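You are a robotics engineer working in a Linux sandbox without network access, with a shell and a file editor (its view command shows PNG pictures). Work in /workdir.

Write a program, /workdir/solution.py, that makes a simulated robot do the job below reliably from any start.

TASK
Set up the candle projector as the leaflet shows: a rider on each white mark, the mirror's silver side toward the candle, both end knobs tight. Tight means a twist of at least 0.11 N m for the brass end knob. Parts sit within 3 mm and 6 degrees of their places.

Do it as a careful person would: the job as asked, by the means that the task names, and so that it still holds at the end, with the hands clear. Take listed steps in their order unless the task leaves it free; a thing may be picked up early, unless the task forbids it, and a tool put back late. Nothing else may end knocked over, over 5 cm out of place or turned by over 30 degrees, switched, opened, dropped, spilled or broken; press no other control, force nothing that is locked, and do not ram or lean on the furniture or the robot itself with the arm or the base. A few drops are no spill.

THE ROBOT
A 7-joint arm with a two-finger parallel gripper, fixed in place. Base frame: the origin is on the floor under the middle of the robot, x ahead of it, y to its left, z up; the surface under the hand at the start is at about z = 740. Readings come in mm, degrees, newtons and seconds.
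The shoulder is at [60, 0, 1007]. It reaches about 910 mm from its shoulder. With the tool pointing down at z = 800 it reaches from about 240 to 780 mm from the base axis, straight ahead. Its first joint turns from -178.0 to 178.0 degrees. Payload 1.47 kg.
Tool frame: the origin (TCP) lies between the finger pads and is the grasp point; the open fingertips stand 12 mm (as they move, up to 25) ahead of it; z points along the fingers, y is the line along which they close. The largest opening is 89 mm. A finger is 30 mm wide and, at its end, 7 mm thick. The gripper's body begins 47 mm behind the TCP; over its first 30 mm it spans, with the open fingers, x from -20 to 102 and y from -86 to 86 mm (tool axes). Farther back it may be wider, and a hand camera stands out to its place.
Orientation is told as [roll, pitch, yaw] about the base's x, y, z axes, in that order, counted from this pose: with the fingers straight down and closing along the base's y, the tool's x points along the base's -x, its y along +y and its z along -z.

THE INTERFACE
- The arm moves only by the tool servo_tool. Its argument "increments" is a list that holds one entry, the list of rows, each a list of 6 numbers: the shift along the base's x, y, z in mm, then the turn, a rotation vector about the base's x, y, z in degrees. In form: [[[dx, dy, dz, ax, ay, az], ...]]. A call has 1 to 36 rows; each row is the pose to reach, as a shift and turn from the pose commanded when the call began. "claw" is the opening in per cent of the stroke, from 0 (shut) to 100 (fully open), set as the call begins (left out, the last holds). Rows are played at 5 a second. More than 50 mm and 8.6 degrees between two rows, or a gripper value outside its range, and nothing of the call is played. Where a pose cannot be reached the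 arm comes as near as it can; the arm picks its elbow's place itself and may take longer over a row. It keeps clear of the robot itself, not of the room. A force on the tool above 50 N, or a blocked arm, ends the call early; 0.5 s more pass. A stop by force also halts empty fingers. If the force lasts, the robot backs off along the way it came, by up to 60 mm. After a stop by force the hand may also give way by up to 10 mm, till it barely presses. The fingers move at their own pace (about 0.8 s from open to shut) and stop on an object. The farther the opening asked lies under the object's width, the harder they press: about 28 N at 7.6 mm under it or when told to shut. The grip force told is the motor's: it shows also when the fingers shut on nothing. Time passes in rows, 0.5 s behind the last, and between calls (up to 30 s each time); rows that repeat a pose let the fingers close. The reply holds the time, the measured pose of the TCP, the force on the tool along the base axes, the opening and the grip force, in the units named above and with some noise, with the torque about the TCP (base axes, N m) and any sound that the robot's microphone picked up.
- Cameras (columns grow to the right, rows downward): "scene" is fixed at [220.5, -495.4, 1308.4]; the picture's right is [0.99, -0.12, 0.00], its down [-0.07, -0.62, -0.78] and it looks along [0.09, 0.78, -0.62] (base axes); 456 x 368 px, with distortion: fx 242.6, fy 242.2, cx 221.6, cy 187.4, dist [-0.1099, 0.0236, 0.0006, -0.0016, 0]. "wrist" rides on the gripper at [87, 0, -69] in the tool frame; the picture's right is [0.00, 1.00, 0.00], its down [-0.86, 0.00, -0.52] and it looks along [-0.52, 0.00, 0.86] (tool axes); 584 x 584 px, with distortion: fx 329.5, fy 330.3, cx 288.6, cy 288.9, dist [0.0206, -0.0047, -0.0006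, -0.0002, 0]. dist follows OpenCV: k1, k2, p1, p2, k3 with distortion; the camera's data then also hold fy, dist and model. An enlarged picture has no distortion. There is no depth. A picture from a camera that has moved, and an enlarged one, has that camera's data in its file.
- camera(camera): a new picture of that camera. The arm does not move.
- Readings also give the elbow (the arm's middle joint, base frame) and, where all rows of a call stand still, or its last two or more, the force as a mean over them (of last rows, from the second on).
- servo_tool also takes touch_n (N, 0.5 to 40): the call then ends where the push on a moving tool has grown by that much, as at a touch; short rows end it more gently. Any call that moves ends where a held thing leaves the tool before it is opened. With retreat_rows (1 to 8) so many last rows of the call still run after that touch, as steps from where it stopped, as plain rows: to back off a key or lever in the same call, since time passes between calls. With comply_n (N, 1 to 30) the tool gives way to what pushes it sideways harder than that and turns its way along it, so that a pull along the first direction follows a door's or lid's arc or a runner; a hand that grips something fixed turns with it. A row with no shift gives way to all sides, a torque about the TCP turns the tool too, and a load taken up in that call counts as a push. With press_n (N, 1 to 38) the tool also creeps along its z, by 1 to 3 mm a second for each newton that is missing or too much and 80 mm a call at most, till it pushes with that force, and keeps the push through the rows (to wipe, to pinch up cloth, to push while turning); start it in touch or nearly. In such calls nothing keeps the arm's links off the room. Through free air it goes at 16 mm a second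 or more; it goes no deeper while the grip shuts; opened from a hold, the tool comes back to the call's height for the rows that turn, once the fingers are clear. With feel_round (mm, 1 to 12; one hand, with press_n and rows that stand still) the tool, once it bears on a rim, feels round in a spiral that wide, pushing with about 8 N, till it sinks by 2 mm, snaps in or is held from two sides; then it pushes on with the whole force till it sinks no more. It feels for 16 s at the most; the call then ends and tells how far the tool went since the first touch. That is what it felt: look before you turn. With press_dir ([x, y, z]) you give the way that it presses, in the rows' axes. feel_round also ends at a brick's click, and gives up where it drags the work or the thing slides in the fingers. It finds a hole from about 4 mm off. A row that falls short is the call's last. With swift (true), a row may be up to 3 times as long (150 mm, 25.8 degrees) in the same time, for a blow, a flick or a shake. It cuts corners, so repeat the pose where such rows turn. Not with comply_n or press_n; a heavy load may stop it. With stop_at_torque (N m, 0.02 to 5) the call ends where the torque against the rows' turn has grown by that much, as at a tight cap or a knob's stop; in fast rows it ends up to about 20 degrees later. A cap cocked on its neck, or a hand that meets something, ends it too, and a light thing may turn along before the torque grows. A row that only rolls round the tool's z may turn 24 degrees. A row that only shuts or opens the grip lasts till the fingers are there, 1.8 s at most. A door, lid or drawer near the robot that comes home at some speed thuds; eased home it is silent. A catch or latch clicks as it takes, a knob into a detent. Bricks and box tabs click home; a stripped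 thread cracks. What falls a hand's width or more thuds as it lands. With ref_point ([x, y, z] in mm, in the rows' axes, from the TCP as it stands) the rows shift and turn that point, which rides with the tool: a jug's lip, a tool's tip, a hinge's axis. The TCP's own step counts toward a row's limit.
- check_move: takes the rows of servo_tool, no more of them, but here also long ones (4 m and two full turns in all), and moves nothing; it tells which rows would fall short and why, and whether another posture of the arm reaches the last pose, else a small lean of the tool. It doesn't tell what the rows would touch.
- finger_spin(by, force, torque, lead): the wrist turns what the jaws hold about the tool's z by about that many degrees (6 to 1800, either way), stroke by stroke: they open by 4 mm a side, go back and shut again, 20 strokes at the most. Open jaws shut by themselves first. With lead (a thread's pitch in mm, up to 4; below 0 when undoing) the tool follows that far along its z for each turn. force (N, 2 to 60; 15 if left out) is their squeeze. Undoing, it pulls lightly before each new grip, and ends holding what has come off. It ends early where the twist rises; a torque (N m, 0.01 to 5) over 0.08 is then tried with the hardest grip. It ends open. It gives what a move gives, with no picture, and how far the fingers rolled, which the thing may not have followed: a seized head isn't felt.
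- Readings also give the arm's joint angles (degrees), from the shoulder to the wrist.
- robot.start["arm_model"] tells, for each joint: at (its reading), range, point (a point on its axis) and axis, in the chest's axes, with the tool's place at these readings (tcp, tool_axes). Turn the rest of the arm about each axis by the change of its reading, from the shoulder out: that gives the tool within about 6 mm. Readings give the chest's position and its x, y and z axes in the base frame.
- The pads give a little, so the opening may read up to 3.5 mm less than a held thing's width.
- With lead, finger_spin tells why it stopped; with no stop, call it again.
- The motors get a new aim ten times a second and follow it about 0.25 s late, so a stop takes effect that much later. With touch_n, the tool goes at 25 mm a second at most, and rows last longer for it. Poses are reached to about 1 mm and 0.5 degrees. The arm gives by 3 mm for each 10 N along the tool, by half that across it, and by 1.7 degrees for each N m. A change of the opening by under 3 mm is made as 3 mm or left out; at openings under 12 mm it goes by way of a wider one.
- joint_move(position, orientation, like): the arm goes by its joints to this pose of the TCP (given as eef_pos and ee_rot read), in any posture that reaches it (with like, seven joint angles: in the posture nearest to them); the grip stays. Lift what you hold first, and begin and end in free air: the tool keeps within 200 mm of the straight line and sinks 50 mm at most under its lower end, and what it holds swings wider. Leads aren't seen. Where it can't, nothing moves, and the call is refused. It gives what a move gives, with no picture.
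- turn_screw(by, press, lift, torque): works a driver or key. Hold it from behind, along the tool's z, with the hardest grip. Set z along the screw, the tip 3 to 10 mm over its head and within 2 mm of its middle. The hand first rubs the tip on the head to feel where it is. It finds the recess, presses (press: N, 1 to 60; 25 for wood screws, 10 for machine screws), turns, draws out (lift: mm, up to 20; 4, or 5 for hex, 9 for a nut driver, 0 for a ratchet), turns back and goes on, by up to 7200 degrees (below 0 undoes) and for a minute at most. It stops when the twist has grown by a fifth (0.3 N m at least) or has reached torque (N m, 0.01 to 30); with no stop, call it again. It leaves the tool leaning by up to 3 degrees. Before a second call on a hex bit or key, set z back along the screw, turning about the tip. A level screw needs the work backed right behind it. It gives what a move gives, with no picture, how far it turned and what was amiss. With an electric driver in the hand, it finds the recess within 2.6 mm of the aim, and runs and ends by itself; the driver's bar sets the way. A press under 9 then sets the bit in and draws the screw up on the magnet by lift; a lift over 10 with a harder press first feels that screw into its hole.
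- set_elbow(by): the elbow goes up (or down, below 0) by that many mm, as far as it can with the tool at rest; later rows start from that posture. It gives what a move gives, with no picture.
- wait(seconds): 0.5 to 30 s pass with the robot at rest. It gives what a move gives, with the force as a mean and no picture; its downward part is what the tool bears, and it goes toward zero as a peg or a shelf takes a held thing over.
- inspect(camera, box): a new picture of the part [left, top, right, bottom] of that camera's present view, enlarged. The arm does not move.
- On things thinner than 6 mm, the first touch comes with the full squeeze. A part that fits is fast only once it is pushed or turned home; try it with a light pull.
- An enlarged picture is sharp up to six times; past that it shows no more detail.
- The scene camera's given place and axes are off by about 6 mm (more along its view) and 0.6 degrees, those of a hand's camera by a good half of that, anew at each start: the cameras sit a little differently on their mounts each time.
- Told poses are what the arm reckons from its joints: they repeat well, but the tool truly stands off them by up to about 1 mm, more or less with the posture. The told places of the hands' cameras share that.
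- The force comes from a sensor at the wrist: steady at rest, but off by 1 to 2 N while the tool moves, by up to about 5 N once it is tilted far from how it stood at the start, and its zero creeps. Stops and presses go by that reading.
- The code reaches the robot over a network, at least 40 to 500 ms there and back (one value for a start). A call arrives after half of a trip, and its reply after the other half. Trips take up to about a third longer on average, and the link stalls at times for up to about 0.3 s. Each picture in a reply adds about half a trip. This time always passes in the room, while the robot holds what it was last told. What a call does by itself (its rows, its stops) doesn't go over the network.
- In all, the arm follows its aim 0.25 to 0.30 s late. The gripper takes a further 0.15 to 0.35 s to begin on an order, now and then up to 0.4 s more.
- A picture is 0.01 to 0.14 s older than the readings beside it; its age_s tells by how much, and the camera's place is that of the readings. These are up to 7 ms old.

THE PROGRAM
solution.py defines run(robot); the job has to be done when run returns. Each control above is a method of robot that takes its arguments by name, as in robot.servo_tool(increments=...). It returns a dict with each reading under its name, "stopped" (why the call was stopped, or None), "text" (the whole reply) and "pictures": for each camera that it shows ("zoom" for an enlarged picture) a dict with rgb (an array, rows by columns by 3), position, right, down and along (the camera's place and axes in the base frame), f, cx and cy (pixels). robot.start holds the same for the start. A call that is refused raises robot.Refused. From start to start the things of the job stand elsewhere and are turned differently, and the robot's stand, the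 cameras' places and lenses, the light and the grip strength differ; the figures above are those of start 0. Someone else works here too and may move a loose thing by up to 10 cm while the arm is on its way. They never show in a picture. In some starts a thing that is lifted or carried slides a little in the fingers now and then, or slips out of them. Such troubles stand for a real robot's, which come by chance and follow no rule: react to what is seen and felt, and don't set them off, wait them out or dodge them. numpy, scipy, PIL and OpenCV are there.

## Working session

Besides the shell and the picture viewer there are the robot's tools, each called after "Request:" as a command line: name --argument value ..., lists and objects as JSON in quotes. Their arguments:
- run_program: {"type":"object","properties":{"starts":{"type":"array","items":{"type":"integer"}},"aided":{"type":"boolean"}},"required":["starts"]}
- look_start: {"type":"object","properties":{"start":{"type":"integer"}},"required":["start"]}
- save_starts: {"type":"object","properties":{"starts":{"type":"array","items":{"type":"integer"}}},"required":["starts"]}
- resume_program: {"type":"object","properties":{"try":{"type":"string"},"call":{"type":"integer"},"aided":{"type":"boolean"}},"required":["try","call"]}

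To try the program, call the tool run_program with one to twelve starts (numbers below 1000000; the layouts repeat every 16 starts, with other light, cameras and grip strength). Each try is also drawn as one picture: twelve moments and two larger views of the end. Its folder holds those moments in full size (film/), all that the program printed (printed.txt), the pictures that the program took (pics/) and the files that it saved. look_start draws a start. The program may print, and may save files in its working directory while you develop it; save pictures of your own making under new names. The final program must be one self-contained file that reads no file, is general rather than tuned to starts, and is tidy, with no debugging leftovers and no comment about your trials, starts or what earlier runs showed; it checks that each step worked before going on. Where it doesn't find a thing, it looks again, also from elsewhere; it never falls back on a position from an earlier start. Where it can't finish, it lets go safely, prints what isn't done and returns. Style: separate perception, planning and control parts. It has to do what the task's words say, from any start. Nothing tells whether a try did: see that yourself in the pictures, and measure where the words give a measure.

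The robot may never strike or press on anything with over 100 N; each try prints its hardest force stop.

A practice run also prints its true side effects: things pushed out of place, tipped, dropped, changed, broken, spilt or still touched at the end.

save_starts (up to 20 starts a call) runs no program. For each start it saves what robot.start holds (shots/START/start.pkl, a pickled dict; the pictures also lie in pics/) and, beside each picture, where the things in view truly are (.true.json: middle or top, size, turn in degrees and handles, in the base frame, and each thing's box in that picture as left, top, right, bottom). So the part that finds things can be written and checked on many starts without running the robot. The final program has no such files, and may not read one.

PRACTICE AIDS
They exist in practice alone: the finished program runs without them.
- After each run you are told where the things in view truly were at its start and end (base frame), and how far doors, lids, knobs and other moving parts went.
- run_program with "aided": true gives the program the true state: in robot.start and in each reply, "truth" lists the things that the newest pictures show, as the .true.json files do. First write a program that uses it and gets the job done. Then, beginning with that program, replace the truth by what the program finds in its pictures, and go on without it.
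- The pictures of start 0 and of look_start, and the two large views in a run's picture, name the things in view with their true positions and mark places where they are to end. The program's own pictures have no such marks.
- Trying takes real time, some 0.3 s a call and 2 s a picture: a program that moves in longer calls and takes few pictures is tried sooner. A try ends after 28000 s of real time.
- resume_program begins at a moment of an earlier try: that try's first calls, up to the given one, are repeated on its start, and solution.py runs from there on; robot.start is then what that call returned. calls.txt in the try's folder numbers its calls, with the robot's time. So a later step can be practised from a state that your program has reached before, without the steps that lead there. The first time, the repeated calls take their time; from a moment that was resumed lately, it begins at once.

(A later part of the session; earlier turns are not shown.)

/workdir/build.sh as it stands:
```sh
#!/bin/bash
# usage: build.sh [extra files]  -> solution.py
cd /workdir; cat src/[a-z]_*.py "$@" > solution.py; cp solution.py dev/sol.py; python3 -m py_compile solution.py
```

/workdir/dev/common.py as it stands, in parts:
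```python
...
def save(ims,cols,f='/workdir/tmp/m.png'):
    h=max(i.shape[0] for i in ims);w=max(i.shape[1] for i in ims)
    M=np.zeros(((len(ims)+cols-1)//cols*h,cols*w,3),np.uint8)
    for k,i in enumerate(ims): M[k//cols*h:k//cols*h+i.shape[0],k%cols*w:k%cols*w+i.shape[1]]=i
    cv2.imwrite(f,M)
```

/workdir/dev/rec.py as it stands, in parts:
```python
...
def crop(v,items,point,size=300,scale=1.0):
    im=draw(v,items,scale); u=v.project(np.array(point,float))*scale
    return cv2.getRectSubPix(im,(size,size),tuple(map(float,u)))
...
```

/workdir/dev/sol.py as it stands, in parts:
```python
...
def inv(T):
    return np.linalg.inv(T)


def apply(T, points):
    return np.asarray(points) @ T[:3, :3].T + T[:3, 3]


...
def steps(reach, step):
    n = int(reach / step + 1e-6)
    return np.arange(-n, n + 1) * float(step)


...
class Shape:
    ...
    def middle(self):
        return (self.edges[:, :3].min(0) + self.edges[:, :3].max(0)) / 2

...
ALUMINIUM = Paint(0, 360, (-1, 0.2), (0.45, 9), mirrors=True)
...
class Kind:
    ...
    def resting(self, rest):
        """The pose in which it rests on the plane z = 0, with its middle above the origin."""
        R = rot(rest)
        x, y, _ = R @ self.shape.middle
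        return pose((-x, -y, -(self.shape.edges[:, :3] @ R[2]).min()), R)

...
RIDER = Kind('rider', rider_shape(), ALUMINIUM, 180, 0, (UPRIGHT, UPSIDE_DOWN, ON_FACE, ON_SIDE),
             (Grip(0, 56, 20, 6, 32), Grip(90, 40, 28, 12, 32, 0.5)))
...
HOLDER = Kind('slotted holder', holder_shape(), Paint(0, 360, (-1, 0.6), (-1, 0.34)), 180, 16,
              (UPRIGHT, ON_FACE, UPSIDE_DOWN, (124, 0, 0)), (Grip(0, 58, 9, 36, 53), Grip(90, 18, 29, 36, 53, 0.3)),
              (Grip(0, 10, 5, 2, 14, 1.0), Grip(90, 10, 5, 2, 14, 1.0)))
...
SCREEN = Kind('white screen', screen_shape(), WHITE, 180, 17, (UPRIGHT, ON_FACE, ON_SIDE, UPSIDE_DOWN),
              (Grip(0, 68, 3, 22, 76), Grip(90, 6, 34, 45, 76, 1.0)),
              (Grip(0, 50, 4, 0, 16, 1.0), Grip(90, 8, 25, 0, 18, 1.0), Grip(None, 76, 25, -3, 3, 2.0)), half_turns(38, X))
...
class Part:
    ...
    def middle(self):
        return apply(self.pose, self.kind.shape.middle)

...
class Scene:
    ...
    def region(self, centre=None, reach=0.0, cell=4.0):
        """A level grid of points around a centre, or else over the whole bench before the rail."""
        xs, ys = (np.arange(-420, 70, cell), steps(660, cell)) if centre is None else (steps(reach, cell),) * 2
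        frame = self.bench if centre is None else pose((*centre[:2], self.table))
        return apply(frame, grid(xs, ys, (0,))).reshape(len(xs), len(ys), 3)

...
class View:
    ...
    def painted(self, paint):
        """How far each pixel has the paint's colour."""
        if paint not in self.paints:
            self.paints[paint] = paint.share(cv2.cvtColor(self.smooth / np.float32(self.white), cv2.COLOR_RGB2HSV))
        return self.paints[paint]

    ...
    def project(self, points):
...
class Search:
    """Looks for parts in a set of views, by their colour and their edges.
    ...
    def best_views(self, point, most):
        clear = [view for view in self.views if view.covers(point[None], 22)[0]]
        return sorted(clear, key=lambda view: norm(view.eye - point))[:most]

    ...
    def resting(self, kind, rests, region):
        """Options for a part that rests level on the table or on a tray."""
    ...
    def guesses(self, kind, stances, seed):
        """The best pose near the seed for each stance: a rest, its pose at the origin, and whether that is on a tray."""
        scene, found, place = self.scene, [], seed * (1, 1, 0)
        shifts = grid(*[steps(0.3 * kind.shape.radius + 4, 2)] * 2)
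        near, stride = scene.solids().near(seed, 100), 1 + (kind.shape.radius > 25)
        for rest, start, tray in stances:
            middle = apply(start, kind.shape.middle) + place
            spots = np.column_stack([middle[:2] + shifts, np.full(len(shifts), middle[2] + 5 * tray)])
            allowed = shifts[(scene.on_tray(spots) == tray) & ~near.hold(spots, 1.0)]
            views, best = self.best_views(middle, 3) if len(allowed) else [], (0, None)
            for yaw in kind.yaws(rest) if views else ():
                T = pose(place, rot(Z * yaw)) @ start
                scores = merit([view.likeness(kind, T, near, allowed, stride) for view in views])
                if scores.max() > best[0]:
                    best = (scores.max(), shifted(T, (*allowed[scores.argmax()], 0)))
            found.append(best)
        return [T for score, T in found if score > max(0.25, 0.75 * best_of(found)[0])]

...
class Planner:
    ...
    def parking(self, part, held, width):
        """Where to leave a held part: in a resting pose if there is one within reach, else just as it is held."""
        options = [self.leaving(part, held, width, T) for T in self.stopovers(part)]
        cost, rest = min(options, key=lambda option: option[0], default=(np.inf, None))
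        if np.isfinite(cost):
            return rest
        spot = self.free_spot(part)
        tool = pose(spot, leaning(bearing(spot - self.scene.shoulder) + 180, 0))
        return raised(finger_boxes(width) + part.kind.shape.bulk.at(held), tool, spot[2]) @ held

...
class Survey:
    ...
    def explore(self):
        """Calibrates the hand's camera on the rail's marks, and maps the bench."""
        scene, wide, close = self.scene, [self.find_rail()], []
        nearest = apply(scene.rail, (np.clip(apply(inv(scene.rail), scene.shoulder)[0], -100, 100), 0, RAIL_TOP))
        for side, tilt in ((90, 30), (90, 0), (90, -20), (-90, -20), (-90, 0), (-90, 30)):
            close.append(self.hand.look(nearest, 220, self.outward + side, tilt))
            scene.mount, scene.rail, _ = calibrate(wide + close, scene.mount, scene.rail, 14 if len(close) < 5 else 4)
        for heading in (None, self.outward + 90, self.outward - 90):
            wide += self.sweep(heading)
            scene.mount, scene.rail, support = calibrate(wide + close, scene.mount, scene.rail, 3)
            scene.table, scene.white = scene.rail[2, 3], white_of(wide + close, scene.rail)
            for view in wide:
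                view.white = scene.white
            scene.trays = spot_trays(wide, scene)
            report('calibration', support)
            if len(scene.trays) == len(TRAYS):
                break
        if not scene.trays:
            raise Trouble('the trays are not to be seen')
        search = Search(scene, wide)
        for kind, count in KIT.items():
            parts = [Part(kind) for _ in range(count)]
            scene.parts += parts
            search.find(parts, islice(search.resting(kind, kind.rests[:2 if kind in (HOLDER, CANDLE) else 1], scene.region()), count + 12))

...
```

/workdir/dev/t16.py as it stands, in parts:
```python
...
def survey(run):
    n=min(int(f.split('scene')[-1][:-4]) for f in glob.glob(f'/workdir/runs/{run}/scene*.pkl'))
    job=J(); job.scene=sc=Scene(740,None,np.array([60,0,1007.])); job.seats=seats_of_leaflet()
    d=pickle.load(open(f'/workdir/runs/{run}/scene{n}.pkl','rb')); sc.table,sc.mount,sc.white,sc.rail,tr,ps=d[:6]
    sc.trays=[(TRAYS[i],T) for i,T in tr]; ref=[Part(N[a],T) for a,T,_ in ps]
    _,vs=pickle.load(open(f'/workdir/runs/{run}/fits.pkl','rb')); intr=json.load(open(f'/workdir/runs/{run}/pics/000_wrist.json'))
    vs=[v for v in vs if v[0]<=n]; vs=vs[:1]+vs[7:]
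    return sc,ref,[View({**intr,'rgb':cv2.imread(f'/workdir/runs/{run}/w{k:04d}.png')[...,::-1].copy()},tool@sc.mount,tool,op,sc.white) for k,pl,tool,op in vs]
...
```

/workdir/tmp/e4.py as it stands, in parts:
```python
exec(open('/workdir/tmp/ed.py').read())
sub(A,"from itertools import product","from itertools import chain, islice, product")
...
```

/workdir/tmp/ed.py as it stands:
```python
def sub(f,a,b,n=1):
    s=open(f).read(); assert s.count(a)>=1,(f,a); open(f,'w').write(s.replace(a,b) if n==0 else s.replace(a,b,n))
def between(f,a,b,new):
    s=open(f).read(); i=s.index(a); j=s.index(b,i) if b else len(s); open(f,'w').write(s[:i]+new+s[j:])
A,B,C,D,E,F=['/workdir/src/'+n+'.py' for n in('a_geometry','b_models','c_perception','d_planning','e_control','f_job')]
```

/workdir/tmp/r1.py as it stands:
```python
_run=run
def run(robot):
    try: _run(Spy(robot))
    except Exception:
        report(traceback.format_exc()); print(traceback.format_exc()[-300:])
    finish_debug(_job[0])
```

View /workdir/tmp/m.png

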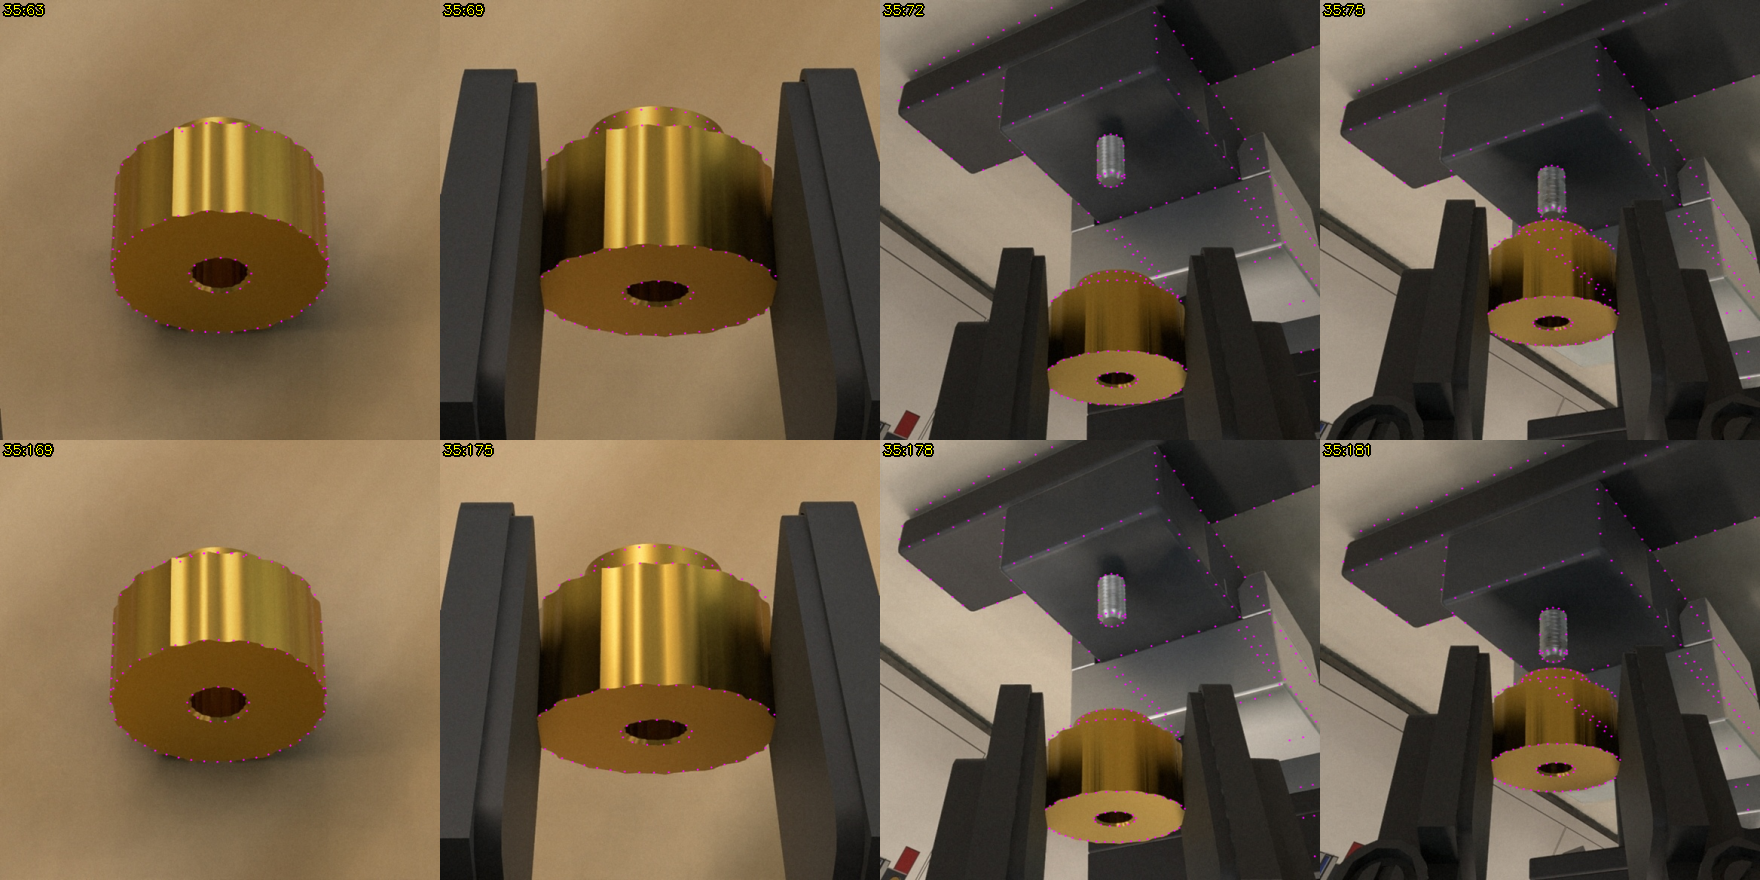

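```bash
cd /workdir; awk -F'[][ ]' '$2>=57 && $2<=240' runs/028_start35/log.txt | grep -E "insert|placed|fit end knob" | cut -c1-130 | sed -E 's/the knob at the black foot//; s/ +/ /g'; echo; grep -h "insert the knob" runs/02[47]*/log.txt | sed -E 's/.*foot //' | awk '{print $1,$2,$3,($4<1?"in":"no")}' | sort | uniq -c
```

```text
[63 1374s] fit end knob 0.86 [-0.58 0.1 0.06 -0.03 -0.16 0.01] x8
[69 1384s] fit end knob 0.88 [ 1.21 -0.04 -0.68 -0.05 0.6 0.02] x50
[72 1395s] fit end knob 0.84 [-0.16 0.01 0.11 -0.05 -0.61 0.02] x50
[75 1399s] fit end knob 0.86 [ 1.16 -0.04 -0.91 -0.03 0.91 0.01] x50
[79 1406s] insert (0, 0) 4 6.02 [-0.91 -0.24 0. 0.27 0.05 0.07] [ 0.5 -1.1 -0.4]
[83 1409s] fit end knob 0.85 [-0.1 -0.02 0.02 -0.02 -0.5 0.01] x50
[86 1414s] insert (0, 0) 4 6.1 [-0.31 -0.34 0. -0.21 -0.1 0.06] [ 0.1 -0.7 0. ]
[92 1419s] fit end knob 0.86 [-0.23 0.02 0.18 -0.01 -0.01 0. ] x50
[96 1425s] insert (1, 0) 4 4.7 [-1.16 2.02 0. 0.01 -0.15 -0.02] [ 0.2 -1.9 -0.5]
[101 1429s] fit end knob 0.85 [-0.16 -0. 0.13 -0. -0.08 0. ] x50
[103 1434s] insert (-1, 0) 4 6.04 [ 0.36 -0.91 0. 0. 0.33 0.08] [ 0.3 -1.1 -0.3]
[107 1437s] fit end knob 0.87 [-0.27 0.01 0.22 -0. 0.01 0. ] x50
[109 1441s] insert (0, 1) 4 5.86 [-0.81 -0.5 0. -0.15 -0.2 0.03] [ 0.2 -1. -0.3]
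[113 1444s] fit end knob 0.86 [ 1.09 -0.02 -0.84 -0.01 0.87 0. ] x50
[115 1448s] insert (0, -1) 4 6.56 [0.77 0.03 0. 0.25 0.09 0.1 ] [-0.1 -1.4 -0.2]
[119 1451s] fit end knob 0.85 [-0.12 -0.01 0.04 -0.01 -0.47 0. ] x50
[121 1455s] insert (2, 0) 4 3.83 [-0.69 3.06 0. -0.1 -0.01 0.13] [ 0. -1.1 -1.1]
[126 1460s] fit end knob 0.85 [-0.07 0.01 0.06 -0.01 -0.06 0. ] x50
[128 1463s] insert (-2, 0) 4 6.36 [ 0.61 -2.19 0. 0.07 -0.07 -0.23] [ 0. -1.3 -0.5]
[132 1467s] fit end knob 0.84 [-0.08 0.03 0.06 -0.02 0.08 0.01] x50
[134 1470s] insert (1.2, 1.2) 4 6.2 [-1.77 0.75 0. -0.31 0.1 0.29] [-0.1 -1.3 -0.2]
[139 1474s] fit end knob 0.83 [ 0.07 0.01 -0.03 -0.02 0.08 0.01] x50
[143 1480s] insert (-1.2, -1.2) 4 6.45 [ 1.57 -0.7 0. 0.34 -0.04 -0.1 ] [ 0. -1. 0.2]
[147 1484s] fit end knob 0.85 [-0.15 0. 0.12 -0.02 -0.02 0.01] x50
[151 1489s] insert (1.2, -1.2) 4 6.36 [ 1.02 0.95 0. -0.11 0.02 -0.16] [-0.1 -0.8 -0.4]
[155 1492s] fit end knob 0.87 [-0.23 -0.02 0.19 -0. -0.11 0. ] x50
[157 1496s] insert (-1.2, 1.2) 4 6.36 [-0.67 -0.98 0. 0.34 -0.15 0.33] [ 0. -0.8 -0.1]
[161 1506s] fit end knob 0.89 [-0.48 0.01 0.34 -0.01 0.16 0. ] x50
[169 1521s] fit end knob 0.90 [ 0.45 0.03 0.12 -0.01 -0.1 -0.44] x8
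[175 1531s] fit end knob 0.86 [ 1.15 -0.02 -0.8 0. 0.93 -0. ] x50
[178 1541s] fit end knob 0.86 [ 1.01 -0.01 -0.79 -0.01 0.53 0. ] x50
[181 1546s] fit end knob 0.84 [-0.14 -0. 0.05 -0. -0.65 0. ] x50
[183 1550s] insert (0, 0) 4 6.4 [-0.64 -0.12 0. -0.29 -0.05 0.17] [-0.1 -0.6 -0.2]
[189 1555s] fit end knob 0.86 [-0.19 0. 0.15 0.01 -0.06 -0. ] x50
[193 1561s] insert (0, 0) 4 6.19 [ 0.53 -0.82 0. 0.28 0.31 -0.47] [-0.2 -1. 0.1]
[197 1564s] fit end knob 0.86 [-0.37 0. 0.3 -0. -0.01 0. ] x50
[200 1569s] insert (1, 0) 4 5.39 [-0.73 0.82 0. 0.2 -0.2 0.07] [ 0.1 -1.3 -0.4]
[206 1574s] fit end knob 0.88 [-0.19 -0. 0.16 0.02 -0.02 -0.01] x50
[210 1579s] insert (-1, 0) 4 5.89 [-0.33 -1.58 0. 0.18 -0.18 -0.05] [ 0. -0.7 0.2]
[214 1582s] fit end knob 0.88 [-0.19 0. 0.15 0.01 0.07 -0. ] x50
[216 1586s] insert (0, 1) 4 4.88 [-0.6 0.26 0. 0.42 0.38 0.02] [ 0. -1.3 -0.3]
[220 1590s] fit end knob 0.84 [-0.06 0.01 0.07 -0. -0.02 0. ] x50
[222 1594s] insert (0, -1) 4 5.96 [ 0.4 -0.44 0. -0.2 -0.08 0.03] [-0.2 -1.1 0.4]
[226 1597s] fit end knob 0.84 [-0.07 0.01 0.04 -0.01 0.06 0. ] x50
[228 1601s] insert (2, 0) 4 0.89 [-0.1 2.22 0. -0.05 -0.05 0.05] [-0.1 -0.8 -0.4]
[232 1606s] fit end knob 0.94 [-0.42 -0.76 0.43 -0.03 -0.1 0. ] 
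[232 1606s] placed 0.94 [ 0.23 -0.84 6.73] [ 0.04 -0.09 0. ]
[237 1617s] fit end knob 0.91 [ 0.06 -0.19 -0.04 0.13 -0.07 0.01] 

     19 (0, 0) 4 in
      2 (0, 0) 4 no
      2 (0, 0) 8 in
```

```bash
cd /workdir; cat > tmp/e1.py <<'E'
exec(open('/workdir/tmp/ed.py').read())
between(E,'    PECKS = ','    TIGHT','''    PECKS = ((0, 0), (0, 0), (1, 0), (-1, 0), (2, 0), (-2, 0), (0, 1), (0, -1), (3, 0), (-3, 0),
             (1.4, 1), (-1.4, -1), (1.4, -1), (-1.4, 1))
''')
sub(D,'''cost, rest = min(options, key=lambda option: option[0], default=(np.inf, None))
        if np.isfinite(cost):
            return rest''','''cost, rest = min(options, key=lambda option: option[0] - 2 * option[1][2, 2], default=(np.inf, None))
        if np.isfinite(cost):
            return rest''')
E
python3 tmp/e1.py; ./build.sh tmp/dbg.py; cd dev; cat t16.py
```

```text
from rec import *
import sol
if "EM" in os.environ: import em
def survey(run):
    n=min(int(f.split('scene')[-1][:-4]) for f in glob.glob(f'/workdir/runs/{run}/scene*.pkl'))
    job=J(); job.scene=sc=Scene(740,None,np.array([60,0,1007.])); job.seats=seats_of_leaflet()
    d=pickle.load(open(f'/workdir/runs/{run}/scene{n}.pkl','rb')); sc.table,sc.mount,sc.white,sc.rail,tr,ps=d[:6]
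    sc.trays=[(TRAYS[i],T) for i,T in tr]; ref=[Part(N[a],T) for a,T,_ in ps]
    _,vs=pickle.load(open(f'/workdir/runs/{run}/fits.pkl','rb')); intr=json.load(open(f'/workdir/runs/{run}/pics/000_wrist.json'))
    vs=[v for v in vs if v[0]<=n]; vs=vs[:1]+vs[7:]
    return sc,ref,[View({**intr,'rgb':cv2.imread(f'/workdir/runs/{run}/w{k:04d}.png')[...,::-1].copy()},tool@sc.mount,tool,op,sc.white) for k,pl,tool,op in vs]
def evaluate(run):
    sc,ref,V=survey(run); S=Search(sc,V); out=[]; conf=S.confirm; log=[]
    def c(kind,T,*a): r=conf(kind,T,*a); log.append(r); return r
    S.confirm=c; t=time.time()
    for kind,n in KIT.items():
        ps=[Part(kind) for _ in range(n)]; sc.parts+=ps; log.clear()
        S.find(ps,islice(S.resting(kind,kind.rests[:2 if kind in(HOLDER,CANDLE) else 1],sc.region()),n+12))
        good=[conf(kind,p.pose)[0] if 0 else max([s for s,T in log if T is p.pose]) for p in ps if p.pose is not None]
        bad=sum(p.pose is None or min(norm(p.middle-q.middle) for q in ref if q.kind is kind)>3 for p in ps)
        false=[s for s,T in log if min(norm(apply(T,kind.shape.middle)-q.middle) for q in ref if q.kind is kind)>15]
        out.append(f"{kind.name[:3]} {min(good,default=0):.2f}"+(f"/{max(false):.2f}" if false else '')+'!'*int(bad))
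    print(run[4:],'g%.1f'%V[2].grain,*out,'%.0fs'%(time.time()-t),flush=True)
if __name__=='__main__':
    for r in sys.argv[1:]: evaluate(r)
```

```bash
cd /workdir/dev; export OMP_NUM_THREADS=1 OPENBLAS_NUM_THREADS=1; cat > t19.py <<'E'
from t16 import *
ims=[]
for run,pt in (('027_start34',(77,760,780)),('027_start36',(481,448,780))):
    sc,ref,V=survey(run); sc.parts=[p for p in ref if p.pose is not None and p.kind not in (RIDER,SCREEN)]; S=Search(sc,V); pt=np.array(pt,float)
    print(run,apply(inv(sc.bench),pt))
    for s,T in islice(S.resting(RIDER,RIDER.rests[:1],sc.region()),18): print(round(s,2),None if T is None else apply(T,RIDER.shape.middle).round(),end='; ')
    for v in S.best_views(pt,3):
        ims.append(crop(v,[],pt,260,1.5)); ims.append(cv2.cvtColor((cv2.getRectSubPix(cv2.resize(v.painted(ALUMINIUM),None,fx=1.5,fy=1.5),(260,260),tuple(map(float,v.project(pt)*1.5)))*255).astype(np.uint8),cv2.COLOR_GRAY2BGR))
    print(len(S.best_views(pt,9)))
save(ims,6)
E
python3 t19.py
```

```text
027_start34 [-127.85  408.28   39.52]
0.0 None; 0.78 [325. 513. 780.]; 0.81 [226. 612. 780.]; 0.77 [126. 711. 780.]; 0.82 [176. 662. 780.]; 0.79 [ 76. 760. 780.]; 0.73 [275. 563. 780.]; 0.0 None; 0.0 None; 0.0 None; 0.0 None; 0.0 None; 0.0 None; 0.0 None; 0.0 None; 0.0 None; 0.0 None; 0.0 None; 3
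027_start36 [-155.17  433.23   40.2 ]
0.0 None; 0.76 [481.  98. 780.]; 0.75 [481. 308. 779.]; 0.82 [481. 238. 780.]; 0.72 [481. 379. 779.]; 0.0 None; 0.72 [481. 379. 779.]; 0.76 [481. 169. 779.]; 0.28 [223. 487. 756.]; 0.0 None; 0.23 [473. 441. 780.]; 0.0 None; 0.76 [482. 169. 779.]; 0.0 None; 0.0 None; 0.0 None; 0.0 None; 0.0 None; 4
```

View /workdir/tmp/m.png

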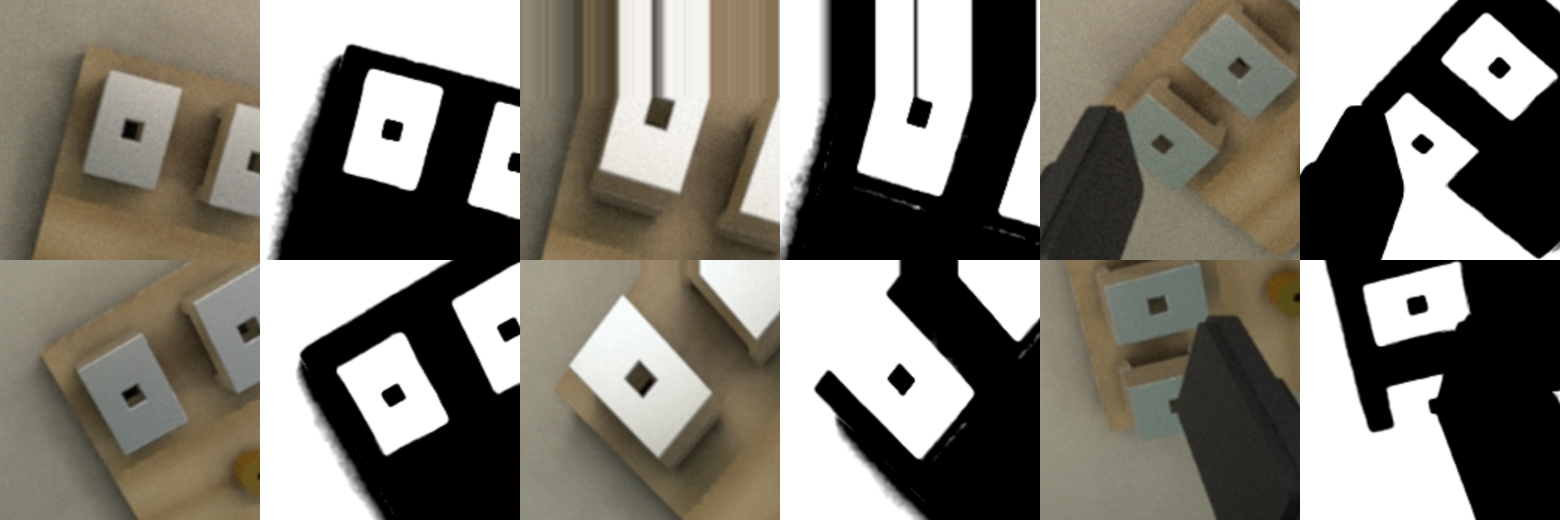

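```bash
cd /workdir; cat > tmp/e1.py <<'E'
exec(open('/workdir/tmp/ed.py').read())
sub(C,"steps(0.3 * kind.shape.radius + 4, 2)","steps(0.5 * kind.shape.radius + 3, 2)")
sub(F,"count + 12))","count + 24))")
E
python3 tmp/e1.py; ./build.sh tmp/dbg.py; cd dev; export OMP_NUM_THREADS=1 OPENBLAS_NUM_THREADS=1; sed -i 's/n+12/n+24/; s/for q in ref if q.kind is kind)/for q in ref if q.kind is kind and q.pose is not None)/g' t16.py; (python3 t16.py 027_start{28,33,34,35,36} > ../tmp/o1.txt 2>&1 & python3 t16.py 024_start{14,15,22,26,27,29} > ../tmp/o2.txt 2>&1; wait); cat ../tmp/o1.txt ../tmp/o2.txt
```

```text
start28 g0.9 slo 0.79 mir 0.85 gre 0.81 red 0.84 arr 0.86 can 0.80 end 0.87 can 0.68 rid 0.79/0.28 whi 0.91 26s
start33 g1.6 slo 0.82 mir 0.84 gre 0.80 red 0.84 arr 0.84 can 0.78 end 0.84 can 0.74 rid 0.75/0.28 whi 0.90/0.53 32s
start34 g1.8 slo 0.77 mir 0.85 gre 0.86 red 0.77 arr 0.78 can 0.74 end 0.78 can 0.55 rid 0.73/0.73! whi 0.84/0.35 31s
start35 g1.4 slo 0.80 mir 0.84 gre 0.83 red 0.84 arr 0.86 can 0.77 end 0.84 can 0.65 rid 0.75/0.28 whi 0.88 32s
start36 g1.3 slo 0.76! mir 0.91/0.21 gre 0.86/0.51 red 0.78 arr 0.79 can 0.78 end 0.83 can 0.60 rid 0.74/0.28! whi 0.82 41s
start14 g1.6 slo 0.65/0.17 mir 0.83 gre 0.78 red 0.77/0.24 arr 0.75/0.47 can 0.66 end 0.79 can 0.67 rid 0.74 whi 0.84 50s
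start15 g1.0 slo 0.77/0.27 mir 0.83 gre 0.81 red 0.86 arr 0.85 can 0.78 end 0.85 can 0.65 rid 0.74/0.26 whi 0.91/0.25 32s
start22 g0.9 slo 0.80 mir 0.87 gre 0.86 red 0.85 arr 0.88 can 0.83 end 0.91 can 0.81 rid 0.80/0.19 whi 0.92/0.17 33s
start26 g1.6 slo 0.76 mir 0.86 gre 0.83 red 0.83 arr 0.81 can 0.74 end 0.83 can 0.79 rid 0.77 whi 0.89 30s
start27 g0.9 slo 0.63/0.29 mir 0.87 gre 0.87 red 0.80 arr 0.87 can 0.82 end 0.88 can 0.75 rid 0.78/0.25 whi 0.91/0.30 55s
start29 g1.3 slo 0.76 mir 0.86 gre 0.86 red 0.82 arr 0.80/0.50 can 0.78 end 0.85 can 0.68 rid 0.74 whi 0.86/0.39 26s
```

```bash
cd /workdir/dev; export OMP_NUM_THREADS=1 OPENBLAS_NUM_THREADS=1; cat > t19.py <<'E'
from t16 import *
sc,ref,V=survey('027_start36'); S=Search(sc,V)
print([p.middle.round(1) for p in ref if p.kind is HOLDER])
for s,T in islice(S.resting(HOLDER,HOLDER.rests[:2],sc.region()),8): print(round(s,2),None if T is None else (apply(T,HOLDER.shape.middle).round(1),T[2,:3].round(1)))
E
python3 t19.py; grep "plan slotted" ../runs/027_start36/log.txt
```

```text
[array([ 296. , -193.2,  766.3]), array([329.9,  -1.4, 766.1]), array([397.3, -96.7, 773.7]), array([ 346.5, -272.7,  765.8]), array([ 397.3, -337. ,  773.9])]
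0.83 (array([397.3, -96.7, 773.7]), array([ 0., -0.,  1.]))
0.83 (array([ 397.3, -337. ,  773.9]), array([ 0., -0.,  1.]))
0.76 (array([ 346.5, -272.7,  765.8]), array([ 0., -0.,  1.]))
0.79 (array([329.9,  -1.4, 766.1]), array([-0., -0.,  1.]))
0.98 (array([ 302.8, -193.6,  766.2]), array([-0.,  0.,  1.]))
0.98 (array([ 302.8, -193.6,  766.2]), array([-0.,  0.,  1.]))
0.2 (array([ 225.8, -339.6,  748.8]), array([-1.,  0., -0.]))
0.0 None
[515 1219s] plan slotted holder [329.92  -1.43 766.14] tilt 10.06 w 58 
[560 1306s] plan slotted holder [397.27 -96.74 773.69] tilt 0.06 w 58 
[584 1347s] plan slotted holder [ 295.98 -193.15  766.28] tilt 9.98 w 58 
[609 1395s] plan slotted holder [ 346.54 -272.68  765.81] tilt 0.07 w 58 
[644 1457s] plan slotted holder [ 384.85 -249.04  789.95] tilt 0.02 w 58 
[666 1503s] plan slotted holder [ 397.29 -337.03  773.95] tilt 0.05 w 58 
[1028 2240s] plan slotted holder [ 627.24 -162.31  803.92] tilt 0.33 w 58 
```

```bash
cd /workdir; ./build.sh tmp/dbg.py tmp/r1.py; rm -rf tmp/src_029; cp -r src tmp/src_029
```

```text
(no output)
```

Request:
run_program --starts '[37,38,39,40,41,42,43,44,45,46]'

```text
start 37: the program ran to its end; ended at 1671 s after 776 calls; force stops 0; side effects: none; picture: runs/029_start37/film.png
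truly, at the start (base frame, mm): optical rail middle [608.0, 121.0, 762.0], turned -92.0 degrees; rail rider middle [473.0, 531.0, 780.0], turned -95.0 degrees; rail rider middle [467.0, 461.0, 780.0], turned -95.0 degrees; rail rider middle [461.0, 391.0, 780.0], turned -95.0 degrees; rail rider middle [455.0, 322.0, 780.0], turned -95.0 degrees; rail rider middle [450.0, 252.0, 780.0], turned -95.0 degrees; rail rider middle [444.0, 182.0, 780.0], turned -95.0 degrees; brass candle holder middle [367.0, 304.0, 774.0], turned -95.0 degrees; beeswax stub middle [359.0, 214.0, 768.0], turned -95.0 degrees; slotted holder middle [332.0, 102.0, 766.0], turned 61.0 degrees; blue-backed mirror middle [483.0, -157.0, 781.0], turned -90.0 degrees; slotted holder middle [397.0, 3.0, 774.0], turned -90.0 degrees; green-framed condenser middle [483.0, 83.0, 781.0], turned -90.0 degrees; slotted holder middle [310.0, -183.0, 766.0], turned 77.0 degrees; arrow transparency middle [483.0, -237.0, 781.0], turned -90.0 degrees; slotted holder middle [307.0, -92.0, 766.0], turned 172.0 degrees
truly, at the end (base frame, mm): optical rail middle [608.0, 121.0, 762.0], turned -92.0 degrees; rail rider middle [602.0, -60.0, 778.0], turned 88.0 degrees; rail rider middle [604.0, 13.0, 778.0], turned 89.0 degrees; rail rider middle [607.0, 85.0, 778.0], turned 88.0 degrees; rail rider middle [614.0, 301.0, 778.0], turned 88.0 degrees; rail rider middle [611.0, 229.0, 778.0], turned -92.0 degrees; rail rider middle [609.0, 156.0, 778.0], turned -92.0 degrees; brass candle holder middle [612.0, 229.0, 804.0], turned -92.0 degrees; beeswax stub middle [612.0, 228.0, 839.0], turned 53.0 degrees; slotted holder middle [614.0, 301.0, 804.0], turned 88.0 degrees; blue-backed mirror middle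 [614.0, 301.0, 853.0], turned -92.0 degrees; slotted holder middle [609.0, 156.0, 804.0], turned 89.0 degrees; green-framed condenser middle [610.0, 156.0, 853.0], turned -91.0 degrees; slotted holder middle [604.0, 13.0, 804.0], turned -91.0 degrees; arrow transparency middle [607.0, 84.0, 853.0], turned -92.0 degrees; slotted holder middle [607.0, 84.0, 804.0], turned -92.0 degrees
The projector is set up.

start 38: the program ran to its end; ended at 1531 s after 744 calls; force stops 0; side effects: none; picture: runs/029_start38/film.png
truly, at the start (base frame, mm): optical rail middle [361.0, 571.0, 762.0], turned -45.0 degrees; rail rider middle [-17.0, 754.0, 780.0], turned -43.0 degrees; rail rider middle [34.0, 706.0, 780.0], turned -43.0 degrees; rail rider middle [85.0, 658.0, 780.0], turned -43.0 degrees; rail rider middle [136.0, 610.0, 780.0], turned -43.0 degrees; rail rider middle [187.0, 562.0, 780.0], turned -43.0 degrees; rail rider middle [237.0, 514.0, 780.0], turned -43.0 degrees; brass candle holder middle [94.0, 529.0, 774.0], turned -43.0 degrees; beeswax stub middle [57.0, 458.0, 748.0], turned 120.0 degrees; slotted holder middle [221.0, 318.0, 766.0], turned 46.0 degrees; blue-backed mirror middle [488.0, 266.0, 781.0], turned -45.0 degrees; slotted holder middle [314.0, 318.0, 774.0], turned -45.0 degrees; green-framed condenser middle [318.0, 436.0, 781.0], turned -45.0 degrees; slotted holder middle [324.0, 173.0, 766.0], turned 87.0 degrees; arrow transparency middle [544.0, 209.0, 781.0], turned -45.0 degrees; slotted holder middle [598.0, 307.0, 766.0], turned -61.0 degrees
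truly, at the end (base frame, mm): optical rail middle [361.0, 571.0, 762.0], turned -45.0 degrees; rail rider middle [489.0, 444.0, 778.0], turned 135.0 degrees; rail rider middle [438.0, 495.0, 778.0], turned 135.0 degrees; rail rider middle [386.0, 545.0, 778.0], turned -45.0 degrees; rail rider middle [234.0, 699.0, 778.0], turned 135.0 degrees; rail rider middle [285.0, 648.0, 778.0], turned -45.0 degrees; rail rider middle [336.0, 597.0, 778.0], turned -45.0 degrees; brass candle holder middle [285.0, 647.0, 804.0], turned 45.0 degrees; beeswax stub middle [285.0, 647.0, 839.0], turned 33.0 degrees; slotted holder middle [234.0, 699.0, 804.0], turned -45.0 degrees; blue-backed mirror middle [234.0, 700.0, 853.0], turned -45.0 degrees; slotted holder middle [336.0, 597.0, 804.0], turned 135.0 degrees; green-framed condenser middle [337.0, 597.0, 853.0], turned 135.0 degrees; slotted holder middle [438.0, 495.0, 804.0], turned -45.0 degrees; arrow transparency middle [386.0, 546.0, 853.0], turned -45.0 degrees; slotted holder middle [386.0, 546.0, 804.0], turned 136.0 degrees
The projector is set up.

start 39: the program ran to its end; ended at 1510 s after 714 calls; force stops 0; side effects: none; picture: runs/029_start39/film.png
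truly, at the start (base frame, mm): optical rail middle [598.0, 153.0, 762.0], turned -90.0 degrees; rail rider middle [481.0, 548.0, 780.0], turned -90.0 degrees; rail rider middle [481.0, 478.0, 780.0], turned -90.0 degrees; rail rider middle [481.0, 408.0, 780.0], turned -90.0 degrees; rail rider middle [481.0, 338.0, 780.0], turned -90.0 degrees; rail rider middle [481.0, 268.0, 780.0], turned -90.0 degrees; rail rider middle [481.0, 198.0, 780.0], turned -90.0 degrees; brass candle holder middle [394.0, 313.0, 774.0], turned -90.0 degrees; beeswax stub middle [387.0, 146.0, 761.0], turned -117.0 degrees; slotted holder middle [347.0, 64.0, 766.0], turned -33.0 degrees; blue-backed mirror middle [483.0, -157.0, 781.0], turned -90.0 degrees; slotted holder middle [343.0, 3.0, 766.0], turned 114.0 degrees; green-framed condenser middle [483.0, 83.0, 781.0], turned -90.0 degrees; slotted holder middle [322.0, -77.0, 766.0], turned -170.0 degrees; arrow transparency middle [483.0, -237.0, 781.0], turned -90.0 degrees; slotted holder middle [578.0, -209.0, 766.0], turned -73.0 degrees
truly, at the end (base frame, mm): optical rail middle [598.0, 153.0, 762.0], turned -90.0 degrees; rail rider middle [598.0, -27.0, 778.0], turned 90.0 degrees; rail rider middle [598.0, 44.0, 778.0], turned -89.0 degrees; rail rider middle [598.0, 117.0, 778.0], turned 90.0 degrees; rail rider middle [599.0, 333.0, 778.0], turned 90.0 degrees; rail rider middle [599.0, 261.0, 778.0], turned 90.0 degrees; rail rider middle [598.0, 189.0, 778.0], turned 90.0 degrees; brass candle holder middle [599.0, 261.0, 804.0], turned 90.0 degrees; slotted holder middle [599.0, 333.0, 804.0], turned 90.0 degrees; blue-backed mirror middle [600.0, 333.0, 853.0], turned -90.0 degrees; slotted holder middle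 [598.0, 188.0, 804.0], turned -90.0 degrees; green-framed condenser middle [598.0, 188.0, 853.0], turned 90.0 degrees; slotted holder middle [598.0, 44.0, 804.0], turned -89.0 degrees; arrow transparency middle [599.0, 117.0, 853.0], turned -91.0 degrees; slotted holder middle [598.0, 117.0, 804.0], turned -91.0 degrees; red-framed objective middle [598.0, 43.0, 853.0], turned 91.0 degrees
The projector is set up.

start 40: the simulator could not run this start; take another

start 41: the program ran to its end; ended at 1716 s after 717 calls; force stops 0; side effects: none; picture: runs/029_start41/film.png
truly, at the start (base frame, mm): optical rail middle [609.0, 248.0, 762.0], turned -90.0 degrees; rail rider middle [481.0, 648.0, 780.0], turned -90.0 degrees; rail rider middle [481.0, 578.0, 780.0], turned -90.0 degrees; rail rider middle [481.0, 508.0, 780.0], turned -90.0 degrees; rail rider middle [481.0, 438.0, 780.0], turned -90.0 degrees; rail rider middle [481.0, 368.0, 780.0], turned -90.0 degrees; rail rider middle [481.0, 298.0, 780.0], turned -90.0 degrees; brass candle holder middle [394.0, 413.0, 774.0], turned -90.0 degrees; beeswax stub middle [335.0, 370.0, 761.0], turned 73.0 degrees; slotted holder middle [397.0, 183.0, 774.0], turned -90.0 degrees; blue-backed mirror middle [483.0, -57.0, 781.0], turned -90.0 degrees; slotted holder middle [397.0, 103.0, 774.0], turned -90.0 degrees; green-framed condenser middle [483.0, 183.0, 781.0], turned -90.0 degrees; slotted holder middle [314.0, -47.0, 766.0], turned -2.0 degrees; arrow transparency middle [483.0, -137.0, 781.0], turned -90.0 degrees; slotted holder middle [562.0, -116.0, 766.0], turned -11.0 degrees
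truly, at the end (base frame, mm): optical rail middle [609.0, 248.0, 762.0], turned -90.0 degrees; rail rider middle [609.0, 67.0, 778.0], turned 90.0 degrees; rail rider middle [609.0, 139.0, 778.0], turned 90.0 degrees; rail rider middle [610.0, 211.0, 778.0], turned 90.0 degrees; rail rider middle [609.0, 428.0, 778.0], turned 90.0 degrees; rail rider middle [609.0, 355.0, 778.0], turned 90.0 degrees; rail rider middle [609.0, 284.0, 778.0], turned -90.0 degrees; brass candle holder middle [610.0, 355.0, 804.0], turned 180.0 degrees; beeswax stub middle [610.0, 355.0, 839.0], turned 30.0 degrees; slotted holder middle [609.0, 428.0, 804.0], turned 90.0 degrees; blue-backed mirror middle [610.0, 429.0, 853.0], turned -90.0 degrees; slotted holder middle [610.0, 284.0, 804.0], turned 90.0 degrees; green-framed condenser middle [610.0, 284.0, 853.0], turned 90.0 degrees; slotted holder middle [609.0, 138.0, 804.0], turned 89.0 degrees; arrow transparency middle [610.0, 212.0, 853.0], turned -90.0 degrees; slotted holder middle [610.0, 212.0, 804.0], turned 90.0 degrees
The projector is set up.

start 42: the simulator could not run this start; take another

start 43: the program did not end by itself; ended at 92 s after 68 calls; force stops 0; side effects: none; picture: runs/029_start43/film.png
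truly, at the start (base frame, mm): optical rail middle [609.0, 98.0, 762.0], turned -90.0 degrees; rail rider middle [486.0, 493.0, 780.0], turned -89.0 degrees; rail rider middle [487.0, 423.0, 780.0], turned -89.0 degrees; rail rider middle [489.0, 353.0, 780.0], turned -89.0 degrees; rail rider middle [490.0, 283.0, 780.0], turned -89.0 degrees; rail rider middle [491.0, 213.0, 780.0], turned -89.0 degrees; rail rider middle [492.0, 143.0, 780.0], turned -89.0 degrees; brass candle holder middle [403.0, 256.0, 774.0], turned -89.0 degrees; beeswax stub middle [334.0, 219.0, 761.0], turned 10.0 degrees; slotted holder middle [330.0, 129.0, 766.0], turned -3.0 degrees; blue-backed mirror middle [483.0, -207.0, 781.0], turned -90.0 degrees; slotted holder middle [397.0, -47.0, 774.0], turned -90.0 degrees; green-framed condenser middle [483.0, 33.0, 781.0], turned -90.0 degrees; slotted holder middle [562.0, -259.0, 766.0], turned -124.0 degrees; arrow transparency middle [483.0, -287.0, 781.0], turned -90.0 degrees; slotted holder middle [327.0, -290.0, 749.0], turned -125.0 degrees
truly, at the end (base frame, mm): optical rail middle [609.0, 98.0, 762.0], turned -90.0 degrees; rail rider middle [486.0, 493.0, 780.0], turned -89.0 degrees; rail rider middle [487.0, 423.0, 780.0], turned -89.0 degrees; rail rider middle [489.0, 353.0, 780.0], turned -89.0 degrees; blue-backed mirror middle [483.0, -207.0, 781.0], turned -90.0 degrees; slotted holder middle [397.0, -47.0, 774.0], turned -90.0 degrees; green-framed condenser middle [483.0, 33.0, 781.0], turned -90.0 degrees; slotted holder middle [562.0, -259.0, 766.0], turned -124.0 degrees; arrow transparency middle [483.0, -287.0, 781.0], turned -90.0 degrees; slotted holder middle [327.0, -290.0, 749.0], turned -125.0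 degrees; red-framed objective middle [483.0, -47.0, 781.0], turned -90.0 degrees; slotted holder middle [311.0, -185.0, 766.0], turned -117.0 degrees; white target middle [483.0, -127.0, 785.0], turned -90.0 degrees; plate rack middle [440.0, -127.0, 752.0], turned -90.0 degrees; polishing cloth middle [729.0, -436.0, 773.0], its own corners [[713.0, -322.0, 745.0], [768.0, -410.0, 745.0], [802.0, -503.0, 708.0], [643.0, -419.0, 750.0]], 18% lying open; rag tub middle [749.0, -399.0, 775.0], turned -90.0 degrees

start 44: the program ran to its end; ended at 1521 s after 711 calls; force stops 0; side effects: none; picture: runs/029_start44/film.png
truly, at the start (base frame, mm): optical rail middle [658.0, 198.0, 762.0], turned -90.0 degrees; rail rider middle [531.0, 598.0, 780.0], turned -90.0 degrees; rail rider middle [531.0, 528.0, 780.0], turned -90.0 degrees; rail rider middle [531.0, 458.0, 780.0], turned -90.0 degrees; rail rider middle [531.0, 388.0, 780.0], turned -90.0 degrees; rail rider middle [531.0, 318.0, 780.0], turned -90.0 degrees; rail rider middle [531.0, 248.0, 780.0], turned -90.0 degrees; brass candle holder middle [444.0, 363.0, 774.0], turned -90.0 degrees; beeswax stub middle [396.0, 266.0, 761.0], turned 25.0 degrees; slotted holder middle [361.0, 161.0, 749.0], turned -3.0 degrees; blue-backed mirror middle [533.0, -107.0, 781.0], turned -90.0 degrees; slotted holder middle [447.0, 53.0, 774.0], turned -90.0 degrees; green-framed condenser middle [533.0, 133.0, 781.0], turned -90.0 degrees; slotted holder middle [351.0, -11.0, 766.0], turned -103.0 degrees; arrow transparency middle [533.0, -187.0, 781.0], turned -90.0 degrees; slotted holder middle [447.0, -107.0, 774.0], turned -90.0 degrees
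truly, at the end (base frame, mm): optical rail middle [658.0, 198.0, 762.0], turned -90.0 degrees; rail rider middle [658.0, 17.0, 778.0], turned 90.0 degrees; rail rider middle [658.0, 90.0, 778.0], turned 90.0 degrees; rail rider middle [658.0, 162.0, 778.0], turned 90.0 degrees; rail rider middle [660.0, 379.0, 778.0], turned 90.0 degrees; rail rider middle [659.0, 306.0, 778.0], turned 90.0 degrees; rail rider middle [659.0, 233.0, 778.0], turned -90.0 degrees; slotted holder middle [660.0, 379.0, 804.0], turned -90.0 degrees; blue-backed mirror middle [660.0, 380.0, 853.0], turned -90.0 degrees; slotted holder middle [659.0, 233.0, 804.0], turned 89.0 degrees; green-framed condenser middle [660.0, 233.0, 853.0], turned -91.0 degrees; slotted holder middle [658.0, 90.0, 804.0], turned -91.0 degrees; arrow transparency middle [658.0, 163.0, 853.0], turned -90.0 degrees; slotted holder middle [658.0, 162.0, 804.0], turned 90.0 degrees; red-framed objective middle [659.0, 91.0, 853.0], turned 89.0 degrees; slotted holder middle [658.0, 18.0, 804.0], turned -89.0 degrees
The projector is set up.

start 45: the simulator could not run this start; take another

start 46: the program did not end by itself; ended at 73 s after 66 calls; force stops 0; side effects: none; picture: runs/029_start46/film.png
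truly, at the start (base frame, mm): optical rail middle [394.0, 597.0, 762.0], turned -46.0 degrees; rail rider middle [23.0, 798.0, 780.0], turned -45.0 degrees; rail rider middle [73.0, 749.0, 780.0], turned -45.0 degrees; rail rider middle [122.0, 699.0, 780.0], turned -45.0 degrees; rail rider middle [172.0, 650.0, 780.0], turned -45.0 degrees; rail rider middle [221.0, 600.0, 780.0], turned -45.0 degrees; rail rider middle [271.0, 551.0, 780.0], turned -45.0 degrees; brass candle holder middle [111.0, 520.0, 766.0], turned -53.0 degrees; beeswax stub middle [206.0, 421.0, 761.0], turned 79.0 degrees; slotted holder middle [212.0, 357.0, 749.0], turned 22.0 degrees; blue-backed mirror middle [523.0, 301.0, 781.0], turned -45.0 degrees; slotted holder middle [330.0, 299.0, 766.0], turned -109.0 degrees; green-framed condenser middle [353.0, 471.0, 781.0], turned -45.0 degrees; slotted holder middle [430.0, 151.0, 766.0], turned 150.0 degrees; arrow transparency middle [580.0, 245.0, 781.0], turned -45.0 degrees; slotted holder middle [406.0, 222.0, 766.0], turned -104.0 degrees
truly, at the end (base frame, mm): optical rail middle [394.0, 597.0, 762.0], turned -46.0 degrees; rail rider middle [23.0, 798.0, 780.0], turned -45.0 degrees; rail rider middle [73.0, 749.0, 780.0], turned -45.0 degrees; rail rider middle [122.0, 699.0, 780.0], turned -45.0 degrees; rail rider middle [172.0, 650.0, 780.0], turned -45.0 degrees; rail rider middle [221.0, 600.0, 780.0], turned -45.0 degrees; rail rider middle [271.0, 551.0, 780.0], turned -45.0 degrees; brass candle holder middle [111.0, 520.0, 766.0], turned -53.0 degrees; beeswax stub middle [206.0, 421.0, 761.0], turned 79.0 degrees; slotted holder middle [212.0, 357.0, 749.0], turned 22.0 degrees; blue-backed mirror middle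 [523.0, 301.0, 781.0], turned -45.0 degrees; slotted holder middle [330.0, 299.0, 766.0], turned -109.0 degrees; green-framed condenser middle [353.0, 471.0, 781.0], turned -45.0 degrees; slotted holder middle [430.0, 151.0, 766.0], turned 150.0 degrees; arrow transparency middle [580.0, 245.0, 781.0], turned -45.0 degrees; slotted holder middle [406.0, 222.0, 766.0], turned -104.0 degrees
```

```bash
cd /workdir; for s in 40 42 43 45 46; do echo "-- $s"; ls runs/029_start$s 2>/dev/null | head -5 | tr '\n' ' '; cat runs/029_start$s/printed.txt 2>/dev/null | tail -5; tail -2 runs/029_start$s/log.txt; done; free -m; df -h /workdir /tmp; du -sh runs; dmesg 2>/dev/null | tail -5; cat /sys/fs/cgroup/memory.events /sys/fs/cgroup/memory.max /sys/fs/cgroup/memory.peak 2>/dev/null; ps aux --sort=-rss | head -5 | cut -c1-200
```

```text
-- 40
arm.txt log.txt pics printed.txt solution.py [68 84s] calibration 1.0
-- 42
arm.txt log.txt pics printed.txt solution.py [67 97s] calibration 1.0
-- 43
arm.txt calls.txt film film.png log.txt [68 92s] calibration 1.0
-- 45
arm.txt log.txt pics printed.txt solution.py [68 89s] calibration 1.0
-- 46
arm.txt calls.txt film film.png log.txt [66 72s] calibration 1.0
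               total        used        free      shared  buff/cache   available
Mem:            3984         381        3304          13         535        3603
Swap:              0           0           0
Filesystem      Size  Used Avail Use% Mounted on
/dev/vda        252G  6.7G   75G   9% /
/dev/vda        252G  6.7G   75G   9% /
4.6G	runs
USER       PID %CPU %MEM    VSZ   RSS TTY      STAT START   TIME COMMAND
root         1  0.7  0.3  66320 14076 ?        S<Ll 00:59   2:46 /process_api --firecracker-init --addr 0.0.0.0:2024 --max-ws-buffer-size 32768 --block-local-connections --log-vsock-port 5002 --contro
agent    18518  0.0  0.1   7112  4212 ?        R    06:50   0:00 ps aux --sort=-rss
agent    18520  0.0  0.0   7696  3364 ?        S    06:50   0:00 cut -c1-200
```

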